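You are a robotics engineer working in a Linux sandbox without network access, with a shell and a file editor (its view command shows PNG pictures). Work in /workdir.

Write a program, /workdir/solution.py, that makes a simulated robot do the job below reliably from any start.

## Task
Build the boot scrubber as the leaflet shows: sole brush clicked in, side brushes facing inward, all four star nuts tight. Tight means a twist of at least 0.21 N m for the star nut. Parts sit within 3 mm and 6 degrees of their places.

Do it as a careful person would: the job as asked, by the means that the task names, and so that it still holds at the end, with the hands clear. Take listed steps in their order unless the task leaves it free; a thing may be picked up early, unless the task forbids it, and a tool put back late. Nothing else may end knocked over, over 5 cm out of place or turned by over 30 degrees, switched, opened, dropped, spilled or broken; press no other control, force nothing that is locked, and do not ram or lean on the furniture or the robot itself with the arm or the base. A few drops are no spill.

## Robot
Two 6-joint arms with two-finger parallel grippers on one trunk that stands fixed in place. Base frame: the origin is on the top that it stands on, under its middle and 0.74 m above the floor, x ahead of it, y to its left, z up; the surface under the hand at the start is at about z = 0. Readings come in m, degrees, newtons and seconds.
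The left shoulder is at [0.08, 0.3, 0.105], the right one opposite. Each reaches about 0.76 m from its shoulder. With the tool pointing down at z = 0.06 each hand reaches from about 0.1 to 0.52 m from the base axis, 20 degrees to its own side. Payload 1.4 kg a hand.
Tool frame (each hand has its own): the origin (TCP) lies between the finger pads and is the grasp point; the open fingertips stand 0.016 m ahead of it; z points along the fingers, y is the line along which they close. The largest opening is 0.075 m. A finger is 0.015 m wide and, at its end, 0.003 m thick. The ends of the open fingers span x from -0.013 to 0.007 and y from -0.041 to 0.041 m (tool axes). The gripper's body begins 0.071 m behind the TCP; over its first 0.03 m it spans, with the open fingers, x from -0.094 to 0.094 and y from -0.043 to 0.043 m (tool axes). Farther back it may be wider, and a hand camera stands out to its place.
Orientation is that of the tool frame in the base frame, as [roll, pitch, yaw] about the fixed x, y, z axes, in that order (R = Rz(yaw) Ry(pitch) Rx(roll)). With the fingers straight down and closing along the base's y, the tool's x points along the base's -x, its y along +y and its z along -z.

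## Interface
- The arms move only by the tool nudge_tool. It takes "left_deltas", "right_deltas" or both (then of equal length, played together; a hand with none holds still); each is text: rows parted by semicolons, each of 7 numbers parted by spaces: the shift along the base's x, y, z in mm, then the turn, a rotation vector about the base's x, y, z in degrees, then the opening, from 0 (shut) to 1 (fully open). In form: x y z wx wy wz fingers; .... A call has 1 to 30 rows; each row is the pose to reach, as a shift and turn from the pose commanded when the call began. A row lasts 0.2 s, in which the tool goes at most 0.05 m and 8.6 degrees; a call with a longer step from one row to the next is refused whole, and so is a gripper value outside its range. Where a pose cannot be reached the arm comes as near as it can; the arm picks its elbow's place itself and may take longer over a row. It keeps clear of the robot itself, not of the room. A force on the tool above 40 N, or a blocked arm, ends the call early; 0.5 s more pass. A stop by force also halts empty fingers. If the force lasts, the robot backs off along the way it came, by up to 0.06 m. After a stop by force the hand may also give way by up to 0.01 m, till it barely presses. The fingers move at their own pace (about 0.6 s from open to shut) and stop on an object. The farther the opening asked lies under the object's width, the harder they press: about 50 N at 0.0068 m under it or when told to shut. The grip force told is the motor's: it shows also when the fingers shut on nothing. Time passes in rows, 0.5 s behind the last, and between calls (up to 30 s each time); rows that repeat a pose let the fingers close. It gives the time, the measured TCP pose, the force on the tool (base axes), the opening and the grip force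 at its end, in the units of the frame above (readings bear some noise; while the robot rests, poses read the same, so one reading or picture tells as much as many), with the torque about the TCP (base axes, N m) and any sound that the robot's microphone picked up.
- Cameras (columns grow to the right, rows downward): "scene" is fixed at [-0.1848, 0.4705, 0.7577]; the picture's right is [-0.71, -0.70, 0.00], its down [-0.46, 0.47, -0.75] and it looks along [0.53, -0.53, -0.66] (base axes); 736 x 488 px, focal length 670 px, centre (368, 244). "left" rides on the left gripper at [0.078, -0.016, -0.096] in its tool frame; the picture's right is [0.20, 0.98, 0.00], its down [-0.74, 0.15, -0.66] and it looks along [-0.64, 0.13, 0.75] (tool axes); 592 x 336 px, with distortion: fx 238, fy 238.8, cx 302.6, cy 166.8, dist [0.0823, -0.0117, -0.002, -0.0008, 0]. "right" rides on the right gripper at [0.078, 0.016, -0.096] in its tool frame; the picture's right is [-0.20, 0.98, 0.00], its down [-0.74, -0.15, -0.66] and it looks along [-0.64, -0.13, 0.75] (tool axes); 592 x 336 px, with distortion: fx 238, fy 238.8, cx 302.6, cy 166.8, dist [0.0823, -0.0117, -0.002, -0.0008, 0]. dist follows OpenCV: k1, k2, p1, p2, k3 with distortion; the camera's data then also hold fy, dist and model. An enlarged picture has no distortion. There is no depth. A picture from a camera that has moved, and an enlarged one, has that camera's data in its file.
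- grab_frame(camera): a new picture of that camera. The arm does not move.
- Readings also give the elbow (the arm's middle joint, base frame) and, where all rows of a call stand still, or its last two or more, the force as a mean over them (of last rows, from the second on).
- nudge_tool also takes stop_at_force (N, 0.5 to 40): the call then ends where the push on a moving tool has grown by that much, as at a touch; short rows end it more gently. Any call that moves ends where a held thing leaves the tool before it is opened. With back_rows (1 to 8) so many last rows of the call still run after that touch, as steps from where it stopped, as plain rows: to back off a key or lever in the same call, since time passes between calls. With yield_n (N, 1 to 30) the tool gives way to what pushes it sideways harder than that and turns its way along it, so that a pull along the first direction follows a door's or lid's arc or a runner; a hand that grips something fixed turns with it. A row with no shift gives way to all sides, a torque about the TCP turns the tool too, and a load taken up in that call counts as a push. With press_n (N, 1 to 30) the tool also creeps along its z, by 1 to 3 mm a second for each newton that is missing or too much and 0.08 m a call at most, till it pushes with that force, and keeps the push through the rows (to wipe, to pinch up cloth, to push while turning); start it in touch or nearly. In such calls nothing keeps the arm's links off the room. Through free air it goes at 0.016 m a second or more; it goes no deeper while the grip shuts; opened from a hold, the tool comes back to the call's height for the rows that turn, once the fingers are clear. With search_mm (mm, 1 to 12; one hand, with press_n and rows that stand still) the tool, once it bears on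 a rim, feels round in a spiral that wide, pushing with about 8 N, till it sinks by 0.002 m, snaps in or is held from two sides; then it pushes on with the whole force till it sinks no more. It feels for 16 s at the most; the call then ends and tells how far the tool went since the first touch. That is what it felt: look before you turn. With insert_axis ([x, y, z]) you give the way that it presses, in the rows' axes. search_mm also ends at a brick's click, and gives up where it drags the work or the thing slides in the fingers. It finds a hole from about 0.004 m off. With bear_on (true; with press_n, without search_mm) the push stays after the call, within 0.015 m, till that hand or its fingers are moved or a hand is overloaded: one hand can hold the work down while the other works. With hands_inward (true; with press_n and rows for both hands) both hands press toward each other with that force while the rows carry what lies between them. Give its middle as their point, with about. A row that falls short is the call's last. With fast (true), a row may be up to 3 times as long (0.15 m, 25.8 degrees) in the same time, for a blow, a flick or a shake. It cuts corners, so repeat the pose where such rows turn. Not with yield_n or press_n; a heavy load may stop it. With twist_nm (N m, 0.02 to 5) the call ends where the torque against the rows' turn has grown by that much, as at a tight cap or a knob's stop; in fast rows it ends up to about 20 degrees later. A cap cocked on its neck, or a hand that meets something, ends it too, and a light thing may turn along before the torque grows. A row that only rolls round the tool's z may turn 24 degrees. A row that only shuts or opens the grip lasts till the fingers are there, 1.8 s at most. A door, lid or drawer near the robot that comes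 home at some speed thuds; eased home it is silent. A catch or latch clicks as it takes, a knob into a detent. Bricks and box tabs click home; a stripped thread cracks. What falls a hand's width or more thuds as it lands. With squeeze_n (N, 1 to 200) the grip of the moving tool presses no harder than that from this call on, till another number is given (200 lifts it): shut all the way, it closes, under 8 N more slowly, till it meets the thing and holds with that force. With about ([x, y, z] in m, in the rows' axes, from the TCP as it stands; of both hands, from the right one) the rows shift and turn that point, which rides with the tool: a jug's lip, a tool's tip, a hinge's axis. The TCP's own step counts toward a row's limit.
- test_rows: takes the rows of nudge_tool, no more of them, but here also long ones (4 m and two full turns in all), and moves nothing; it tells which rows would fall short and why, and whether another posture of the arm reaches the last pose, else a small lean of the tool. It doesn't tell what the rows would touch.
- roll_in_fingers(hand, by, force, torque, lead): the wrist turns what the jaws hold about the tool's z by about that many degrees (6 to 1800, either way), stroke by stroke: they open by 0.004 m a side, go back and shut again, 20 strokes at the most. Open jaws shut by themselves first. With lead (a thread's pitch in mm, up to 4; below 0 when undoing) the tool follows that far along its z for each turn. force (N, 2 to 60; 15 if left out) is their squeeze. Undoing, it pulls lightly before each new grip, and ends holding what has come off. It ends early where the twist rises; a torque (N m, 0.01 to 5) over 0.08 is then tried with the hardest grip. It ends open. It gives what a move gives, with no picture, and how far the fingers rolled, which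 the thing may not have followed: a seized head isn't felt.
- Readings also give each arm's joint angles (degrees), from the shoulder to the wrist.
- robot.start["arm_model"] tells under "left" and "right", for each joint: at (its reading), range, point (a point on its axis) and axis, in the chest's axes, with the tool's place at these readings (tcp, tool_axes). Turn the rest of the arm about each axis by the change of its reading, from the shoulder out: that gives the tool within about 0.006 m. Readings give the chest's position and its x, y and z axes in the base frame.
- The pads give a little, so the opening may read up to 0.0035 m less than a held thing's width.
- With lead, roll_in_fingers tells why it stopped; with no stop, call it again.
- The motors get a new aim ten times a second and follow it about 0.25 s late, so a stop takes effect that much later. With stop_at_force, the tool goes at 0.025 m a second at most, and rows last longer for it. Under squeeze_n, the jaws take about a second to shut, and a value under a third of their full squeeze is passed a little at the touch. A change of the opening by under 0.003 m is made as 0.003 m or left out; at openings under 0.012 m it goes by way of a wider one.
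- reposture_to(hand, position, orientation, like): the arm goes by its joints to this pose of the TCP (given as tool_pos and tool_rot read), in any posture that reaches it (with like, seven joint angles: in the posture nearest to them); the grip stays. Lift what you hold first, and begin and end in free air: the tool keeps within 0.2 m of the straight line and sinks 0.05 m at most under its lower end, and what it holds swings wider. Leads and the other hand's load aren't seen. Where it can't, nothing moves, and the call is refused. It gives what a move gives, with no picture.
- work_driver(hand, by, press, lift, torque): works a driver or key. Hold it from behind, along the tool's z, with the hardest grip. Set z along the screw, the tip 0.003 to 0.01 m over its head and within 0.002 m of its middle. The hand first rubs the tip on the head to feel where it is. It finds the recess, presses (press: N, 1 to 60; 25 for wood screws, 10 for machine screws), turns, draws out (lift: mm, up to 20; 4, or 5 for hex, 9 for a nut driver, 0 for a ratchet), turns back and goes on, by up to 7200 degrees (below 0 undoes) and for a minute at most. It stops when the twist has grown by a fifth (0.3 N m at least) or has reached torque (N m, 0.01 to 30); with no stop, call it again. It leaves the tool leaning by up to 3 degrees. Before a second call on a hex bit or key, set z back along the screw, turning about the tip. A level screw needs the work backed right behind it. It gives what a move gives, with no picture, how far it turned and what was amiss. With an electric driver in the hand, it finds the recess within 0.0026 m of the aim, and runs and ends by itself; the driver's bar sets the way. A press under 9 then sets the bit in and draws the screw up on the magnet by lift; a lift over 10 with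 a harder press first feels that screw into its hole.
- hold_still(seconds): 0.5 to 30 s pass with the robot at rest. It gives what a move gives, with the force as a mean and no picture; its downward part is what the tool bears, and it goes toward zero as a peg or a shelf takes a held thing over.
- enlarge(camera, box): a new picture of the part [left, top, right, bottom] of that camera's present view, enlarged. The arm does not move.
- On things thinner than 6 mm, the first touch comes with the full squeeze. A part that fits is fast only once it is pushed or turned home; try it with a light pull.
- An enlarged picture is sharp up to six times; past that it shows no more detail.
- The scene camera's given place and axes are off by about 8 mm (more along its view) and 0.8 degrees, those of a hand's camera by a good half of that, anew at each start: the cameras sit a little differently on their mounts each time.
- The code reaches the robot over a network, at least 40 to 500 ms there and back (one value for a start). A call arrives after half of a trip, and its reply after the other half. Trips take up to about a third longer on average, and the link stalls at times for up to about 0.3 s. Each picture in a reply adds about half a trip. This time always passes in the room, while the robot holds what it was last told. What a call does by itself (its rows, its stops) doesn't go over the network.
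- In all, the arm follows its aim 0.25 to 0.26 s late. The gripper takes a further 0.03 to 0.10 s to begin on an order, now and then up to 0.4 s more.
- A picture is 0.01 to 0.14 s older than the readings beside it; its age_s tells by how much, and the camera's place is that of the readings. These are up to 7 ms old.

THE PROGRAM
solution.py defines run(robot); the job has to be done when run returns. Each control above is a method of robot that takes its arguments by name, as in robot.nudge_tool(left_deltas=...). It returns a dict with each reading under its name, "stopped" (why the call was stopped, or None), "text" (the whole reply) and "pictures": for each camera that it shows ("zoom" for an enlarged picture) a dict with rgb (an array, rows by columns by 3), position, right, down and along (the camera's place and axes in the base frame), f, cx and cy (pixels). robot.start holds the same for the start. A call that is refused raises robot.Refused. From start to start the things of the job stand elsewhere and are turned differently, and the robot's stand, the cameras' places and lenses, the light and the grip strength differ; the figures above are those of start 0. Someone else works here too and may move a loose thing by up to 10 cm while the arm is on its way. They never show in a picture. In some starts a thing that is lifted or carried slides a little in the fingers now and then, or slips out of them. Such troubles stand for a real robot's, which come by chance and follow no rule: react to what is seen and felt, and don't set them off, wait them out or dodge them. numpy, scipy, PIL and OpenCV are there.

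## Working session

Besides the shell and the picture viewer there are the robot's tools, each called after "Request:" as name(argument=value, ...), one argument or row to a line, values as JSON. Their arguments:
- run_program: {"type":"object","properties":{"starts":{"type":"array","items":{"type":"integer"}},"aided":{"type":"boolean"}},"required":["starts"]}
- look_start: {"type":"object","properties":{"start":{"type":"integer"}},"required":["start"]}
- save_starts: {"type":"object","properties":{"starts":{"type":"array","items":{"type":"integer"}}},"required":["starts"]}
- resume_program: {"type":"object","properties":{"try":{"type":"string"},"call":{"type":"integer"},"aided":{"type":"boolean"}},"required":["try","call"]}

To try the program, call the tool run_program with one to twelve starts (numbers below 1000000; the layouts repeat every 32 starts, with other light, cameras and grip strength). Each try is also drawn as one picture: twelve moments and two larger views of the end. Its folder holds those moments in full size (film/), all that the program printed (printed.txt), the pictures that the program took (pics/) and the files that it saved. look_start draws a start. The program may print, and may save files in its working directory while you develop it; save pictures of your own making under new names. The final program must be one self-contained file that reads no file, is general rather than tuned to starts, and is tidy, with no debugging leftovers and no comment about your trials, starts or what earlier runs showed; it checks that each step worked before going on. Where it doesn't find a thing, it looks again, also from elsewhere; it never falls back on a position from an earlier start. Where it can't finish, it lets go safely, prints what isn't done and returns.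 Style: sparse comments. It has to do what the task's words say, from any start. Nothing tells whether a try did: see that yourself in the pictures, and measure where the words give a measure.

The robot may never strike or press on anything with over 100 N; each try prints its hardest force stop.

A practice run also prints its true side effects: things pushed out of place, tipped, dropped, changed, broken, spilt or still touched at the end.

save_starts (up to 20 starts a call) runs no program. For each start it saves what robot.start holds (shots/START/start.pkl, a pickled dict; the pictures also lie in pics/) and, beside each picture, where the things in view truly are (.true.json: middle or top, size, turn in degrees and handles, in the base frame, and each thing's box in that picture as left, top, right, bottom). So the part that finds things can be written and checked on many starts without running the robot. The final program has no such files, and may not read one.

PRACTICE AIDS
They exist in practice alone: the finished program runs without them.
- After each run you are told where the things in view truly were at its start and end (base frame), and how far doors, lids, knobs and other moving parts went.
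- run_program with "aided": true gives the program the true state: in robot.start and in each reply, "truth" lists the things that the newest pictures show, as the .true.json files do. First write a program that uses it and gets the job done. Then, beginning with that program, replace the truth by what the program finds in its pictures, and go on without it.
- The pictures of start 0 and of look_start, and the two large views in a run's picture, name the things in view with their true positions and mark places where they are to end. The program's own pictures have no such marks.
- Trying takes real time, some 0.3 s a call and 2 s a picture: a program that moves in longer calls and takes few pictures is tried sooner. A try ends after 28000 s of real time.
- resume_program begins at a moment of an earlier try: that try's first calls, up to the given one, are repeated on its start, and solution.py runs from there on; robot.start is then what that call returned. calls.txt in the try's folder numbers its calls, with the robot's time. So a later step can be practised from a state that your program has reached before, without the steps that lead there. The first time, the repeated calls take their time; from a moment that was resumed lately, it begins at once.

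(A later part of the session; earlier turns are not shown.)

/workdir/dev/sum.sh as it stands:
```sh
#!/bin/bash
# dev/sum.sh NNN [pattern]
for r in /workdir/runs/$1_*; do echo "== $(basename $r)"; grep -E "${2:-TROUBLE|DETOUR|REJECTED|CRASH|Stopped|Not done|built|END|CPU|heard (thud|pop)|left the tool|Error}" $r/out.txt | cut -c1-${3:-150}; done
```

Request:
run_program(
  starts=[64,71,72,75,79,87,94,91,80,93],
)

```text
start 64: the program ran to its end; ended at 1773 s after 717 calls; force stops 0; side effects: none; picture: runs/025_start64/film.png
truly, at the start (base frame, m): scrubber frame middle [0.278, -0.063, 0.058], turned 108.0 degrees; side brush middle [0.288, 0.276, 0.022], turned -77.0 degrees; side brush middle [0.229, -0.37, 0.022], turned -177.0 degrees; scraper bar middle [0.45, 0.281, 0.031], turned -78.0 degrees; spacer sleeve middle [0.528, 0.278, 0.019], turned 0.0 degrees; spacer sleeve middle [0.452, 0.12, 0.019], turned -143.0 degrees; spacer sleeve middle [0.306, -0.331, 0.019], turned -34.0 degrees; spacer sleeve middle [0.603, -0.33, 0.019], turned 88.0 degrees; sole brush middle [0.263, 0.161, 0.023], turned -82.0 degrees; star nut middle [0.544, -0.175, 0.009], turned 171.0 degrees; star nut middle [0.634, -0.378, 0.009], turned 60.0 degrees; star nut middle [0.322, -0.262, 0.009], turned 54.0 degrees; star nut middle [0.472, -0.411, 0.012], turned 101.0 degrees; slotted stand middle [0.45, 0.281, 0.013], turned -78.0 degrees; long peg board middle [0.5, -0.19, 0.01], turned -90.0 degrees; leaflet middle [0.684, -0.067, 0.133], turned -91.0 degrees
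truly, at the end (base frame, m): scrubber frame middle [0.278, -0.063, 0.058], turned 108.0 degrees; side brush middle [0.238, 0.011, 0.076], turned -72.0 degrees; side brush middle [0.291, -0.146, 0.076], turned 108.0 degrees; scraper bar middle [0.367, -0.033, 0.039], turned -72.0 degrees; spacer sleeve middle [0.176, 0.005, 0.035], turned -72.0 degrees; spacer sleeve middle [0.353, -0.14, 0.035], turned 161.0 degrees; sole brush middle [0.264, -0.068, 0.039], turned -72.0 degrees; star nut middle [0.176, 0.004, 0.107], turned -139.0 degrees; star nut middle [0.294, 0.043, 0.107], turned 74.0 degrees; star nut middle [0.235, -0.178, 0.107], turned 63.0 degrees; star nut middle [0.353, -0.14, 0.107], turned 162.0 degrees

start 71: the program ran to its end; ended at 684 s after 361 calls; force stops 0; side effects: none; picture: runs/025_start71/film.png
truly, at the start (base frame, m): scrubber frame middle [0.227, -0.038, 0.058], turned 82.0 degrees; side brush middle [0.225, 0.384, 0.022], turned -154.0 degrees; side brush middle [0.378, -0.375, 0.022], turned 19.0 degrees; scraper bar middle [0.428, 0.325, 0.031], turned -92.0 degrees; spacer sleeve middle [0.407, -0.088, 0.019], turned -20.0 degrees; spacer sleeve middle [0.418, 0.076, 0.019], turned 75.0 degrees; spacer sleeve middle [0.556, -0.185, 0.019], turned -107.0 degrees; spacer sleeve middle [0.392, 0.192, 0.019], turned 104.0 degrees; sole brush middle [0.222, 0.204, 0.023], turned -84.0 degrees; star nut middle [0.538, 0.116, 0.009], turned -48.0 degrees; star nut middle [0.455, -0.127, 0.014], turned -87.0 degrees; star nut middle [0.669, -0.252, 0.009], turned -15.0 degrees; star nut middle [0.523, -0.282, 0.018], turned 25.0 degrees; slotted stand middle [0.428, 0.325, 0.013], turned -92.0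 degrees; long peg board middle [0.5, -0.14, 0.01], turned -90.0 degrees; leaflet middle [0.684, 0.0, 0.133], turned -90.0 degrees
truly, at the end (base frame, m): scrubber frame middle [0.227, -0.038, 0.058], turned 82.0 degrees; side brush middle [0.225, 0.384, 0.022], turned -154.0 degrees; side brush middle [0.378, -0.375, 0.022], turned 19.0 degrees; scraper bar middle [0.428, 0.325, 0.031], turned -92.0 degrees; spacer sleeve middle [0.407, -0.088, 0.019], turned -20.0 degrees; spacer sleeve middle [0.418, 0.076, 0.019], turned 75.0 degrees; spacer sleeve middle [0.556, -0.185, 0.019], turned -107.0 degrees; spacer sleeve middle [0.392, 0.192, 0.019], turned 104.0 degrees; sole brush middle [0.214, -0.08, 0.044], turned -99.0 degrees; star nut middle [0.538, 0.116, 0.009], turned -48.0 degrees; star nut middle [0.455, -0.127, 0.014], turned -87.0 degrees; star nut middle [0.669, -0.252, 0.009], turned -15.0 degrees; star nut middle [0.523, -0.282, 0.018], turned 25.0 degrees; slotted stand middle [0.428, 0.325, 0.013], turned -92.0 degrees

start 72: the program ran to its end; ended at 1848 s after 792 calls; force stops 0; side effects: none; picture: runs/025_start72/film.png
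truly, at the start (base frame, m): scrubber frame middle [0.297, -0.065, 0.058], turned 13.0 degrees; side brush middle [0.154, 0.179, 0.022], turned 113.0 degrees; side brush middle [0.251, -0.361, 0.022], turned 96.0 degrees; scraper bar middle [0.467, 0.192, 0.031], turned -95.0 degrees; spacer sleeve middle [0.503, 0.05, 0.019], turned 28.0 degrees; spacer sleeve middle [0.562, -0.348, 0.019], turned -122.0 degrees; spacer sleeve middle [0.372, -0.324, 0.019], turned 141.0 degrees; spacer sleeve middle [0.39, -0.256, 0.019], turned -54.0 degrees; sole brush middle [0.3, 0.354, 0.023], turned 45.0 degrees; star nut middle [0.685, -0.387, 0.009], turned 76.0 degrees; star nut middle [0.552, -0.005, 0.009], turned -47.0 degrees; star nut middle [0.387, -0.402, 0.009], turned -18.0 degrees; star nut middle [0.388, -0.473, 0.009], turned -87.0 degrees; long peg board middle [0.5, -0.24, 0.01], turned -90.0 degrees; slotted stand middle [0.467, 0.192, 0.013], turned -95.0 degrees; leaflet middle [0.693, -0.112, 0.133], turned -90.0 degrees
truly, at the end (base frame, m): scrubber frame middle [0.297, -0.065, 0.058], turned 13.0 degrees; side brush middle [0.375, -0.032, 0.076], turned -167.0 degrees; side brush middle [0.213, -0.069, 0.076], turned 13.0 degrees; scraper bar middle [0.317, -0.156, 0.039], turned -167.0 degrees; spacer sleeve middle [0.213, -0.132, 0.035], turned 1.0 degrees; spacer sleeve middle [0.186, -0.012, 0.035], turned -48.0 degrees; sole brush middle [0.294, -0.051, 0.039], turned 13.0 degrees; star nut middle [0.374, 0.031, 0.107], turned 67.0 degrees; star nut middle [0.401, -0.09, 0.107], turned -105.0 degrees; star nut middle [0.214, -0.133, 0.107], turned 22.0 degrees; star nut middle [0.187, -0.012, 0.107], turned -31.0 degrees

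start 75: the program ran to its end; ended at 826 s after 436 calls; force stops 0; side effects: none; picture: runs/025_start75/film.png
truly, at the start (base frame, m): scrubber frame middle [0.249, -0.128, 0.058], turned 180.0 degrees; side brush middle [0.304, 0.368, 0.022], turned 19.0 degrees; side brush middle [0.383, -0.358, 0.022], turned 10.0 degrees; scraper bar middle [0.455, 0.213, 0.031], turned -105.0 degrees; spacer sleeve middle [0.517, 0.102, 0.019], turned 120.0 degrees; spacer sleeve middle [0.49, -0.228, 0.028], turned -106.0 degrees; spacer sleeve middle [0.405, -0.011, 0.019], turned -161.0 degrees; spacer sleeve middle [0.524, -0.305, 0.028], turned -174.0 degrees; sole brush middle [0.248, 0.096, 0.023], turned -153.0 degrees; star nut middle [0.458, -0.459, 0.009], turned 105.0 degrees; star nut middle [0.417, -0.132, 0.009], turned -171.0 degrees; star nut middle [0.478, -0.409, 0.013], turned 5.0 degrees; slotted stand middle [0.455, 0.213, 0.013], turned -105.0 degrees; long peg board middle [0.5, -0.19, 0.01], turned -90.0 degrees; leaflet middle [0.688, 0.045, 0.133], turned -91.0 degrees
truly, at the end (base frame, m): scrubber frame middle [0.249, -0.128, 0.058], turned 180.0 degrees; side brush middle [0.304, 0.368, 0.022], turned 19.0 degrees; side brush middle [0.383, -0.358, 0.022], turned 10.0 degrees; scraper bar middle [0.414, 0.151, 0.016], turned -90.0 degrees; spacer sleeve middle [0.517, 0.102, 0.019], turned 120.0 degrees; spacer sleeve middle [0.49, -0.228, 0.028], turned -106.0 degrees; spacer sleeve middle [0.405, -0.011, 0.019], turned -161.0 degrees; spacer sleeve middle [0.524, -0.305, 0.028], turned -174.0 degrees; sole brush middle [0.249, -0.143, 0.039], turned 180.0 degrees; star nut middle [0.458, -0.459, 0.009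], turned 105.0 degrees; star nut middle [0.417, -0.132, 0.009], turned -171.0 degrees; star nut middle [0.237, -0.313, 0.009], turned -47.0 degrees; star nut middle [0.478, -0.409, 0.013], turned 5.0 degrees; slotted stand middle [0.46, 0.213, 0.013], turned -106.0 degrees; long peg board middle [0.5, -0.19, 0.01], turned -90.0 degrees; leaflet middle [0.688, 0.045, 0.133], turned -91.0 degrees

start 79: the program ran to its end; ended at 1752 s after 742 calls; force stops 0; side effects: none; picture: runs/025_start79/film.png
truly, at the start (base frame, m): scrubber frame middle [0.302, 0.018, 0.058], turned -180.0 degrees; side brush middle [0.324, 0.43, 0.022], turned 148.0 degrees; side brush middle [0.388, -0.278, 0.022], turned -4.0 degrees; scraper bar middle [0.513, 0.306, 0.031], turned -91.0 degrees; spacer sleeve middle [0.542, -0.169, 0.019], turned 10.0 degrees; spacer sleeve middle [0.556, 0.194, 0.019], turned -150.0 degrees; spacer sleeve middle [0.494, 0.119, 0.019], turned 33.0 degrees; spacer sleeve middle [0.538, 0.129, 0.019], turned 127.0 degrees; sole brush middle [0.355, 0.209, 0.023], turned 87.0 degrees; star nut middle [0.412, -0.137, 0.009], turned -176.0 degrees; star nut middle [0.25, -0.184, 0.009], turned 137.0 degrees; star nut middle [0.447, -0.316, 0.014], turned 94.0 degrees; star nut middle [0.152, -0.218, 0.009], turned -125.0 degrees; slotted stand middle [0.513, 0.306, 0.013], turned -91.0 degrees; long peg board middle [0.5, -0.14, 0.01], turned -90.0 degrees; leaflet middle [0.684, 0.0, 0.133], turned -90.0 degrees
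truly, at the end (base frame, m): scrubber frame middle [0.302, 0.018, 0.058], turned -180.0 degrees; side brush middle [0.22, 0.003, 0.076], turned 0.0 degrees; side brush middle [0.385, 0.004, 0.076], turned -180.0 degrees; scraper bar middle [0.301, 0.111, 0.039], turned -180.0 degrees; sole brush middle [0.303, 0.003, 0.039], turned 1.0 degrees; star nut middle [0.398, 0.066, 0.107], turned 106.0 degrees; star nut middle [0.206, 0.065, 0.107], turned 162.0 degrees; star nut middle [0.399, -0.058, 0.107], turned 60.0 degrees; star nut middle [0.207, -0.059, 0.107], turned -16.0 degrees

start 87: the program ran to its end; ended at 1855 s after 804 calls; force stops 0; side effects: none; picture: runs/025_start87/film.png
truly, at the start (base frame, m): scrubber frame middle [0.231, 0.099, 0.058], turned -163.0 degrees; side brush middle [0.179, 0.51, 0.022], turned -39.0 degrees; side brush middle [0.131, -0.106, 0.022], turned 95.0 degrees; scraper bar middle [0.453, 0.363, 0.031], turned -76.0 degrees; spacer sleeve middle [0.552, 0.196, 0.019], turned -107.0 degrees; spacer sleeve middle [0.467, 0.221, 0.019], turned -29.0 degrees; spacer sleeve middle [0.342, -0.093, 0.019], turned 106.0 degrees; spacer sleeve middle [0.429, 0.178, 0.019], turned 31.0 degrees; sole brush middle [0.3, 0.298, 0.023], turned 83.0 degrees; star nut middle [0.443, -0.27, 0.009], turned -176.0 degrees; star nut middle [0.54, -0.065, 0.01], turned 55.0 degrees; star nut middle [0.29, -0.287, 0.009], turned -109.0 degrees; star nut middle [0.378, -0.174, 0.009], turned 63.0 degrees; slotted stand middle [0.453, 0.363, 0.013], turned -76.0 degrees; long peg board middle [0.5, -0.04, 0.01], turned -90.0 degrees; leaflet middle [0.691, 0.087, 0.133], turned -87.0 degrees
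truly, at the end (base frame, m): scrubber frame middle [0.231, 0.099, 0.058], turned -163.0 degrees; side brush middle [0.315, 0.109, 0.076], turned -163.0 degrees; side brush middle [0.157, 0.061, 0.076], turned 17.0 degrees; scraper bar middle [0.203, 0.188, 0.039], turned 17.0 degrees; spacer sleeve middle [0.162, -0.002, 0.035], turned -174.0 degrees; spacer sleeve middle [0.309, 0.173, 0.035], turned -33.0 degrees; spacer sleeve middle [0.126, 0.117, 0.035], turned 141.0 degrees; spacer sleeve middle [0.345, 0.054, 0.035], turned 7.0 degrees; sole brush middle [0.236, 0.085, 0.039], turned 17.0 degrees; star nut middle [0.126, 0.116, 0.107], turned -100.0 degrees; star nut middle [0.309, 0.173, 0.107], turned 53.0 degrees; star nut middle [0.162, -0.002, 0.107], turned -49.0 degrees; star nut middle [0.346, 0.054, 0.107], turned 77.0 degrees

start 94: the program ran to its end; ended at 1424 s after 770 calls; force stops 0; side effects: none; picture: runs/025_start94/film.png
truly, at the start (base frame, m): scrubber frame middle [0.299, -0.091, 0.058], turned -87.0 degrees; side brush middle [0.225, 0.275, 0.022], turned -32.0 degrees; side brush middle [0.354, -0.442, 0.022], turned 4.0 degrees; scraper bar middle [0.465, 0.239, 0.031], turned -107.0 degrees; spacer sleeve middle [0.52, 0.083, 0.019], turned 12.0 degrees; spacer sleeve middle [0.461, 0.066, 0.019], turned -86.0 degrees; spacer sleeve middle [0.482, -0.413, 0.028], turned 123.0 degrees; spacer sleeve middle [0.555, -0.435, 0.008], turned -94.0 degrees; sole brush middle [0.192, 0.122, 0.023], turned -82.0 degrees; star nut middle [0.402, 0.109, 0.009], turned -128.0 degrees; star nut middle [0.337, -0.273, 0.009], turned 22.0 degrees; star nut middle [0.414, -0.301, 0.009], turned -75.0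 degrees; star nut middle [0.589, -0.373, 0.009], turned 5.0 degrees; slotted stand middle [0.465, 0.239, 0.013], turned -107.0 degrees; long peg board middle [0.5, -0.24, 0.01], turned -90.0 degrees; leaflet middle [0.689, -0.042, 0.133], turned -88.0 degrees
truly, at the end (base frame, m): scrubber frame middle [0.299, -0.091, 0.058], turned -87.0 degrees; side brush middle [0.309, -0.009, 0.076], turned -87.0 degrees; side brush middle [0.382, -0.44, 0.026], turned 17.0 degrees; scraper bar middle [0.205, -0.095, 0.039], turned 93.0 degrees; spacer sleeve middle [0.38, -0.183, 0.035], turned 107.0 degrees; spacer sleeve middle [0.256, -0.189, 0.035], turned -130.0 degrees; sole brush middle [0.313, -0.091, 0.039], turned -87.0 degrees; star nut middle [0.402, 0.109, 0.009], turned -128.0 degrees; star nut middle [0.337, -0.273, 0.009], turned 22.0 degrees; star nut middle [0.414, -0.301, 0.009], turned -75.0 degrees; star nut middle [0.589, -0.373, 0.009], turned 5.0 degrees; long peg board middle [0.5, -0.24, 0.01], turned -90.0 degrees; slotted stand middle [0.465, 0.239, 0.013], turned -107.0 degrees

start 91: the program ran to its end; ended at 1930 s after 724 calls; force stops 0; side effects: none; picture: runs/025_start91/film.png
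truly, at the start (base frame, m): scrubber frame middle [0.196, -0.07, 0.058], turned 174.0 degrees; side brush middle [0.245, 0.301, 0.022], turned 100.0 degrees; side brush middle [0.225, -0.355, 0.022], turned -93.0 degrees; scraper bar middle [0.501, 0.156, 0.031], turned -105.0 degrees; spacer sleeve middle [0.363, -0.317, 0.019], turned -179.0 degrees; spacer sleeve middle [0.248, -0.292, 0.019], turned 73.0 degrees; spacer sleeve middle [0.381, 0.081, 0.019], turned 48.0 degrees; spacer sleeve middle [0.521, -0.491, 0.019], turned 83.0 degrees; sole brush middle [0.233, 0.166, 0.023], turned -87.0 degrees; star nut middle [0.347, -0.483, 0.009], turned 119.0 degrees; star nut middle [0.418, -0.201, 0.009], turned 29.0 degrees; star nut middle [0.366, -0.273, 0.009], turned -11.0 degrees; star nut middle [0.531, 0.013, 0.009], turned 140.0 degrees; long peg board middle [0.5, -0.24, 0.01], turned -90.0 degrees; slotted stand middle [0.501, 0.156, 0.013], turned -105.0 degrees; leaflet middle [0.696, 0.012, 0.133], turned -91.0 degrees
truly, at the end (base frame, m): scrubber frame middle [0.196, -0.07, 0.058], turned 174.0 degrees; side brush middle [0.277, -0.093, 0.076], turned 174.0 degrees; side brush middle [0.112, -0.077, 0.076], turned -6.0 degrees; scraper bar middle [0.206, 0.023, 0.039], turned -6.0 degrees; spacer sleeve middle [0.093, -0.138, 0.035], turned 3.0 degrees; spacer sleeve middle [0.284, -0.156, 0.035], turned 145.0 degrees; sole brush middle [0.195, -0.085, 0.039], turned 175.0 degrees; star nut middle [0.284, -0.156, 0.107], turned 152.0 degrees; star nut middle [0.106, -0.013, 0.107], turned 26.0 degrees; star nut middle [0.093, -0.137, 0.107], turned 55.0 degrees

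start 80: the program ran to its end; ended at 287 s after 157 calls; force stops 0; side effects: none; picture: runs/025_start80/film.png
truly, at the start (base frame, m): scrubber frame middle [0.271, -0.081, 0.058], turned 16.0 degrees; side brush middle [0.157, 0.155, 0.022], turned 83.0 degrees; side brush middle [0.297, -0.371, 0.022], turned 83.0 degrees; scraper bar middle [0.514, 0.175, 0.031], turned -105.0 degrees; spacer sleeve middle [0.382, 0.124, 0.019], turned 47.0 degrees; spacer sleeve middle [0.393, -0.269, 0.019], turned 117.0 degrees; spacer sleeve middle [0.417, -0.36, 0.019], turned -53.0 degrees; spacer sleeve middle [0.258, -0.275, 0.019], turned 115.0 degrees; sole brush middle [0.233, 0.339, 0.023], turned -93.0 degrees; star nut middle [0.273, -0.49, 0.009], turned 178.0 degrees; star nut middle [0.462, -0.518, 0.009], turned -99.0 degrees; star nut middle [0.339, -0.276, 0.009], turned 31.0 degrees; star nut middle [0.441, -0.271, 0.009], turned 173.0 degrees; long peg board middle [0.5, -0.24, 0.01], turned -90.0 degrees; slotted stand middle [0.514, 0.175, 0.013], turned -105.0 degrees; leaflet middle [0.671, -0.198, 0.133], turned -81.0 degrees
truly, at the end (base frame, m): scrubber frame middle [0.271, -0.081, 0.058], turned 16.0 degrees; side brush middle [0.157, 0.155, 0.022], turned 83.0 degrees; side brush middle [0.297, -0.371, 0.022], turned 83.0 degrees; scraper bar middle [0.514, 0.175, 0.031], turned -105.0 degrees; spacer sleeve middle [0.382, 0.124, 0.019], turned 47.0 degrees; spacer sleeve middle [0.393, -0.269, 0.019], turned 117.0 degrees; spacer sleeve middle [0.417, -0.36, 0.019], turned -53.0 degrees; spacer sleeve middle [0.258, -0.275, 0.019], turned 115.0 degrees; sole brush middle [0.233, 0.339, 0.023], turned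 -93.0 degrees; star nut middle [0.462, -0.518, 0.009], turned -99.0 degrees; star nut middle [0.339, -0.276, 0.009], turned 31.0 degrees; star nut middle [0.441, -0.271, 0.009], turned 173.0 degrees

start 93: the program ran to its end; ended at 1911 s after 862 calls; force stops 0; side effects: none; picture: runs/025_start93/film.png
truly, at the start (base frame, m): scrubber frame middle [0.314, 0.31, 0.058], turned -92.0 degrees; side brush middle [0.083, 0.5, 0.022], turned 35.0 degrees; side brush middle [0.296, -0.044, 0.022], turned 22.0 degrees; scraper bar middle [0.494, 0.615, 0.031], turned -65.0 degrees; spacer sleeve middle [0.377, 0.478, 0.019], turned -113.0 degrees; spacer sleeve middle [0.43, 0.013, 0.019], turned 172.0 degrees; spacer sleeve middle [0.309, 0.113, 0.019], turned -120.0 degrees; spacer sleeve middle [0.536, 0.111, 0.028], turned -11.0 degrees; sole brush middle [0.264, 0.536, 0.023], turned -75.0 degrees; star nut middle [0.397, 0.102, 0.009], turned -32.0 degrees; star nut middle [0.484, 0.194, 0.018], turned 153.0 degrees; star nut middle [0.147, 0.149, 0.009], turned -119.0 degrees; star nut middle [0.53, 0.28, 0.018], turned -157.0 degrees; long peg board middle [0.51, 0.143, 0.01], turned -88.0 degrees; leaflet middle [0.674, 0.277, 0.133], turned -88.0 degrees; slotted stand middle [0.494, 0.615, 0.013], turned -65.0 degrees
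truly, at the end (base frame, m): scrubber frame middle [0.314, 0.31, 0.058], turned -92.0 degrees; side brush middle [0.331, 0.392, 0.076], turned -92.0 degrees; side brush middle [0.327, 0.227, 0.076], turned 88.0 degrees; scraper bar middle [0.22, 0.313, 0.039], turned -92.0 degrees; spacer sleeve middle [0.264, 0.216, 0.035], turned -125.0 degrees; spacer sleeve middle [0.388, 0.212, 0.035], turned -148.0 degrees; spacer sleeve middle [0.269, 0.407, 0.035], turned -106.0 degrees; sole brush middle [0.329, 0.31, 0.039], turned -92.0 degrees; star nut middle [0.264, 0.215, 0.107], turned -6.0 degrees; star nut middle [0.388, 0.212, 0.107], turned 91.0 degrees; star nut middle [0.269, 0.407, 0.107], turned -85.0 degrees; star nut middle [0.393, 0.404, 0.107], turned -158.0 degrees; yellow peg arm middle [0.246, -0.824, 0.045], turned 0.0 degrees; arm rack middle [0.22, -0.89, 0.034], turned -90.0 degrees; slotted stand middle [0.497, 0.616, 0.013], turned -65.0 degrees
```

```bash
cd /workdir; dev/sum.sh 025 "TROUBLE|DETOUR|CRASH|Stopped|Not done|built|END|CPU|heard (thud|pop)|left the tool|Error|EXAMINE|Enough|get_clear" 130
```

```text
== 025_start64
89|197 EXAMINE nut 0.65 [ 471.02 -418.53   13.72] tilt 41 cpu 5.9
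717|1772 The boot scrubber is built.
717|1772 CPU 156 s, 306 MB
== 025_start71
88|165 EXAMINE side brush 0.70 [220.99 376.71  22.12] tilt 1 cpu 1.7
97|211 EXAMINE nut 0.62 [ 519.55 -290.96   18.25] tilt 0 cpu 5.3
106|226 EXAMINE nut 0.65 [ 450.56 -136.12   15.15] tilt 91 cpu 7.1
120|263    ! stopped stopped in row 7 (left hand): the held thing left the tool; the commanded pose is now the measured one
120|263   get_clear left 0
121|265 TROUBLE stopped in row 7 (left hand): the held thing left the tool; the commanded pose is now the measured one
123|267   get_clear left 1
163|346 EXAMINE sole brush 0.01 [569.51 650.87  23.02] tilt 0 cpu 1.1
172|359 EXAMINE sole brush 0.06 [675.56 744.    23.  ] tilt 0 cpu 1.1
207|426 TROUBLE no sole brush was to be found
243|486 TROUBLE no sole brush was to be found
279|548 TROUBLE no sole brush was to be found
325|632 EXAMINE sole brush 0.17 [382.   715.14  22.37] tilt 0 cpu 0.8
325|632 TROUBLE no sole brush was to be found
361|683 TROUBLE no sole brush was to be found
361|683 CRASH Traceback (most recent call last):
    if _why.count(str(why))>4 or len(_why)>12: dump(s);raise Enough
<run_path>.Enough
361|683 CPU 121 s, 310 MB
== 025_start72
134|280 DETOUR scraper bar left cost 1.3 lean 20 skew 0 open 29 [126. -78.   0.] cpu 0.8
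145|308 DETOUR scraper bar left cost 0.0 lean 20 skew 0 open 0 [126.  30.   0.] cpu 0.7
323|683 TROUBLE the side brush doesn't go in
324|683   get_clear right 1
792|1848 The boot scrubber is built.
792|1848 CPU 151 s, 311 MB
== 025_start75
91|192 EXAMINE nut 0.59 [ 482.31 -406.16   14.14] tilt 46 cpu 5.7
141|305    ! stopped stopped in row 6 (left hand): the held thing left the tool; the commanded pose is now the measured one
141|305   get_clear left 0
142|308 TROUBLE stopped in row 6 (left hand): the held thing left the tool; the commanded pose is now the measured one
144|310   get_clear left 1
183|378 EXAMINE stand 0.34 [461.25 215.88  12.19] tilt 0 cpu 1.3
192|395 EXAMINE stand 0.12 [726.15 667.67  11.39] tilt 1 cpu 1.5
228|454 TROUBLE no scraper bar was to be found
274|546 EXAMINE stand 0.42 [461.2  216.44  12.02] tilt 0 cpu 1.2
274|546 TROUBLE no scraper bar was to be found
317|619 EXAMINE stand 0.19 [759.9  681.22  10.65] tilt 0 cpu 1.0
326|634 EXAMINE stand 0.44 [460.75 215.66  12.25] tilt 0 cpu 1.3
326|634 TROUBLE no scraper bar was to be found
372|710 EXAMINE stand 0.34 [461.25 217.42  12.  ] tilt 0 cpu 1.3
381|727 EXAMINE stand 0.12 [251.95 793.74  12.62] tilt 0 cpu 1.4
381|727 TROUBLE no scraper bar was to be found
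427|810 EXAMINE stand 0.38 [461.73 215.61  12.92] tilt 1 cpu 1.4
436|825 EXAMINE stand 0.14 [278.03 785.32  11.87] tilt 0 cpu 1.4
436|825 TROUBLE no scraper bar was to be found
436|825 CRASH Traceback (most recent call last):
    if _why.count(str(why))>4 or len(_why)>12: dump(s);raise Enough
<run_path>.Enough
436|825 CPU 133 s, 312 MB
== 025_start79
90|181 EXAMINE nut 0.67 [ 442.2  -320.9    15.63] tilt 91 cpu 7.9
742|1751 The boot scrubber is built.
742|1751 CPU 149 s, 313 MB
== 025_start80
68|128   get_clear right 0
149|265 Stopped: the leaflet and the wall behind it aren't to be seen
151|277   get_clear left 1
155|283   get_clear right 1
157|286 Not done: 1 sole brush not in place; 1 scraper bar not in place; 4 sleeve not in place; 2 side brush not in place; 4 nut n
157|286 CPU 47 s, 334 MB
== 025_start87
20|36   get_clear left 0
89|175 EXAMINE side brush 0.62 [184.42 511.46  22.36] tilt 0 cpu 1.6
98|219 EXAMINE nut 0.70 [543.3  -65.74  11.75] tilt 9 cpu 5.5
699|1590 TROUBLE the nut doesn't go in
700|1591   get_clear right 1
804|1854 The boot scrubber is built.
804|1854 CPU 158 s, 309 MB
== 025_start91
90|196 EXAMINE side brush 0.92 [ 225.65 -352.72   22.09] tilt 0 cpu 2.1
267|622 DETOUR side brush left cost 1.6 lean 0 skew 0 open 75 [342. 138.   0.] cpu 0.8
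278|654 DETOUR side brush left cost 0.0 lean -0 skew 0 open 0 [306. 174.   0.] cpu 0.7
308|727 DETOUR side brush right cost 1.7 lean -10 skew 0 open 75 [ 162. -618.    0.] cpu 1.4
319|758 DETOUR side brush right cost 0.0 lean -9 skew 0 open 0 [ 270. -510.    0.] cpu 0.7
724|1930 The boot scrubber is built.
724|1930 CPU 152 s, 310 MB
== 025_start93
89|169 EXAMINE side brush 0.63 [ 80.28 499.64  21.9 ] tilt 0 cpu 1.7
99|216 EXAMINE nut 0.61 [529.44 278.44  18.81] tilt 0 cpu 6.0
108|234 EXAMINE nut 0.70 [483.05 192.16  16.66] tilt 0 cpu 6.1
114|251 TROUBLE the sole brush isn't where it was
116|253   get_clear left 1
153|307 EXAMINE sole brush 0.69 [262.98 536.35  23.72] tilt 0 cpu 1.0
175|351 TROUBLE left hand out of reach, approached as far as the arm can
176|352   get_clear left 1
181|358   get_clear left 0
182|360 TROUBLE the left arm didn't get there
183|361   get_clear left 1
201|388 TROUBLE left hand out of reach, approached as far as the arm can
202|389   get_clear left 1
207|394 DETOUR sole brush left cost 0.0 lean 28 skew 0 open 0 [126. -42.  -0.] cpu 0.7
209|402   get_clear left 0
210|404 TROUBLE the left arm didn't get there
211|404 DETOUR sole brush left cost 0.0 lean 28 skew 0 open 0 [162.  -6.  -0.] cpu 0.7
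448|858 TROUBLE the nut isn't where it was
487|928 EXAMINE nut 0.70 [353.88  59.58   7.97] tilt 0 cpu 5.9
862|1911 The boot scrubber is built.
862|1911 CPU 184 s, 301 MB
== 025_start94
91|172 EXAMINE side brush 0.66 [220.6  276.16  21.96] tilt 0 cpu 1.9
100|213 EXAMINE sleeve 0.29 [539.68 721.39  11.09] tilt 91 cpu 1.0
109|226 EXAMINE sleeve 0.18 [ 572.94 -373.19   13.15] tilt 0 cpu 1.5
118|240 EXAMINE sleeve 0.25 [ 403.7  -298.21   15.89] tilt 0 cpu 1.4
137|297 EXAMINE sleeve 0.79 [ 551.37 -436.07    7.57] tilt 91 cpu 1.3
140|305 TROUBLE the sole brush isn't where it was
176|376   get_clear right 0
178|381   get_clear left 0
186|398 EXAMINE sole brush 0.75 [187.74 121.56  22.94] tilt 0 cpu 1.5
358|744 TROUBLE the side brush isn't where it was
399|803 EXAMINE side brush 0.15 [536.1  604.65  18.09] tilt 1 cpu 2.4
409|823 EXAMINE side brush 0.13 [664.21 648.14  23.  ] tilt 0 cpu 2.3
418|839 EXAMINE side brush 0.15 [581.13 649.78  21.61] tilt 0 cpu 2.4
489|962 EXAMINE side brush 0.25 [692.49 576.    21.25] tilt 0 cpu 2.0
498|973 EXAMINE side brush 0.27 [467.03 744.8   19.7 ] tilt 0 cpu 1.9
507|988 EXAMINE side brush 0.25 [454.3  756.33  18.38] tilt 0 cpu 1.7
507|988 TROUBLE no side brush was to be found
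556|1066 EXAMINE side brush 0.18 [296.62 747.15  24.07] tilt 1 cpu 1.8
565|1081 EXAMINE side brush 0.23 [444.4  752.22  16.53] tilt 0 cpu 1.9
574|1092 EXAMINE side brush 0.33 [ 374.87 -443.16   27.18] tilt 0 cpu 2.1
574|1092 TROUBLE no side brush was to be found
622|1173 EXAMINE side brush 0.21 [422.09 743.58  19.31] tilt 0 cpu 2.0
631|1192 EXAMINE side brush 0.33 [ 380.92 -442.26   25.27] tilt 0 cpu 2.0
640|1206 EXAMINE side brush 0.24 [730.55 575.54  23.33] tilt 0 cpu 1.8
640|1206 TROUBLE no side brush was to be found
688|1291 EXAMINE side brush 0.24 [438.84 744.39  24.53] tilt 0 cpu 1.8
697|1306 EXAMINE side brush 0.21 [240.24 752.91  19.98] tilt 0 cpu 1.7
706|1319 EXAMINE side brush 0.26 [450.71 750.38  21.3 ] tilt 0 cpu 1.8
706|1319 TROUBLE no side brush was to be found
752|1390 EXAMINE side brush 0.35 [ 380.7  -442.43   26.66] tilt 0 cpu 1.7
761|1405 EXAMINE side brush 0.27 [666.29 610.21  21.37] tilt 0 cpu 1.9
770|1423 EXAMINE side brush 0.23 [440.37 758.39  16.25] tilt 1 cpu 2.1
770|1423 TROUBLE no side brush was to be found
770|1423 CRASH Traceback (most recent call last):
    if _why.count(str(why))>4 or len(_why)>12: dump(s);raise Enough
<run_path>.Enough
770|1423 CPU 239 s, 323 MB
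```

```bash
cd /workdir && wc -l src/*.py && ls runs | tail -20
```

```text
   167 src/a_kin.py
   314 src/b_vis.py
   189 src/c_parts.py
   140 src/d_cal.py
   189 src/e_arm.py
   277 src/f_cell.py
   427 src/g_survey.py
   199 src/h_plan.py
   387 src/i_job.py
  2289 total
022_start6
023_start1
023_start32
023_start39
023_start40
023_start44
023_start51
023_start54
023_start55
024_start40
025_start64
025_start71
025_start72
025_start75
025_start79
025_start80
025_start87
025_start91
025_start93
025_start94
```

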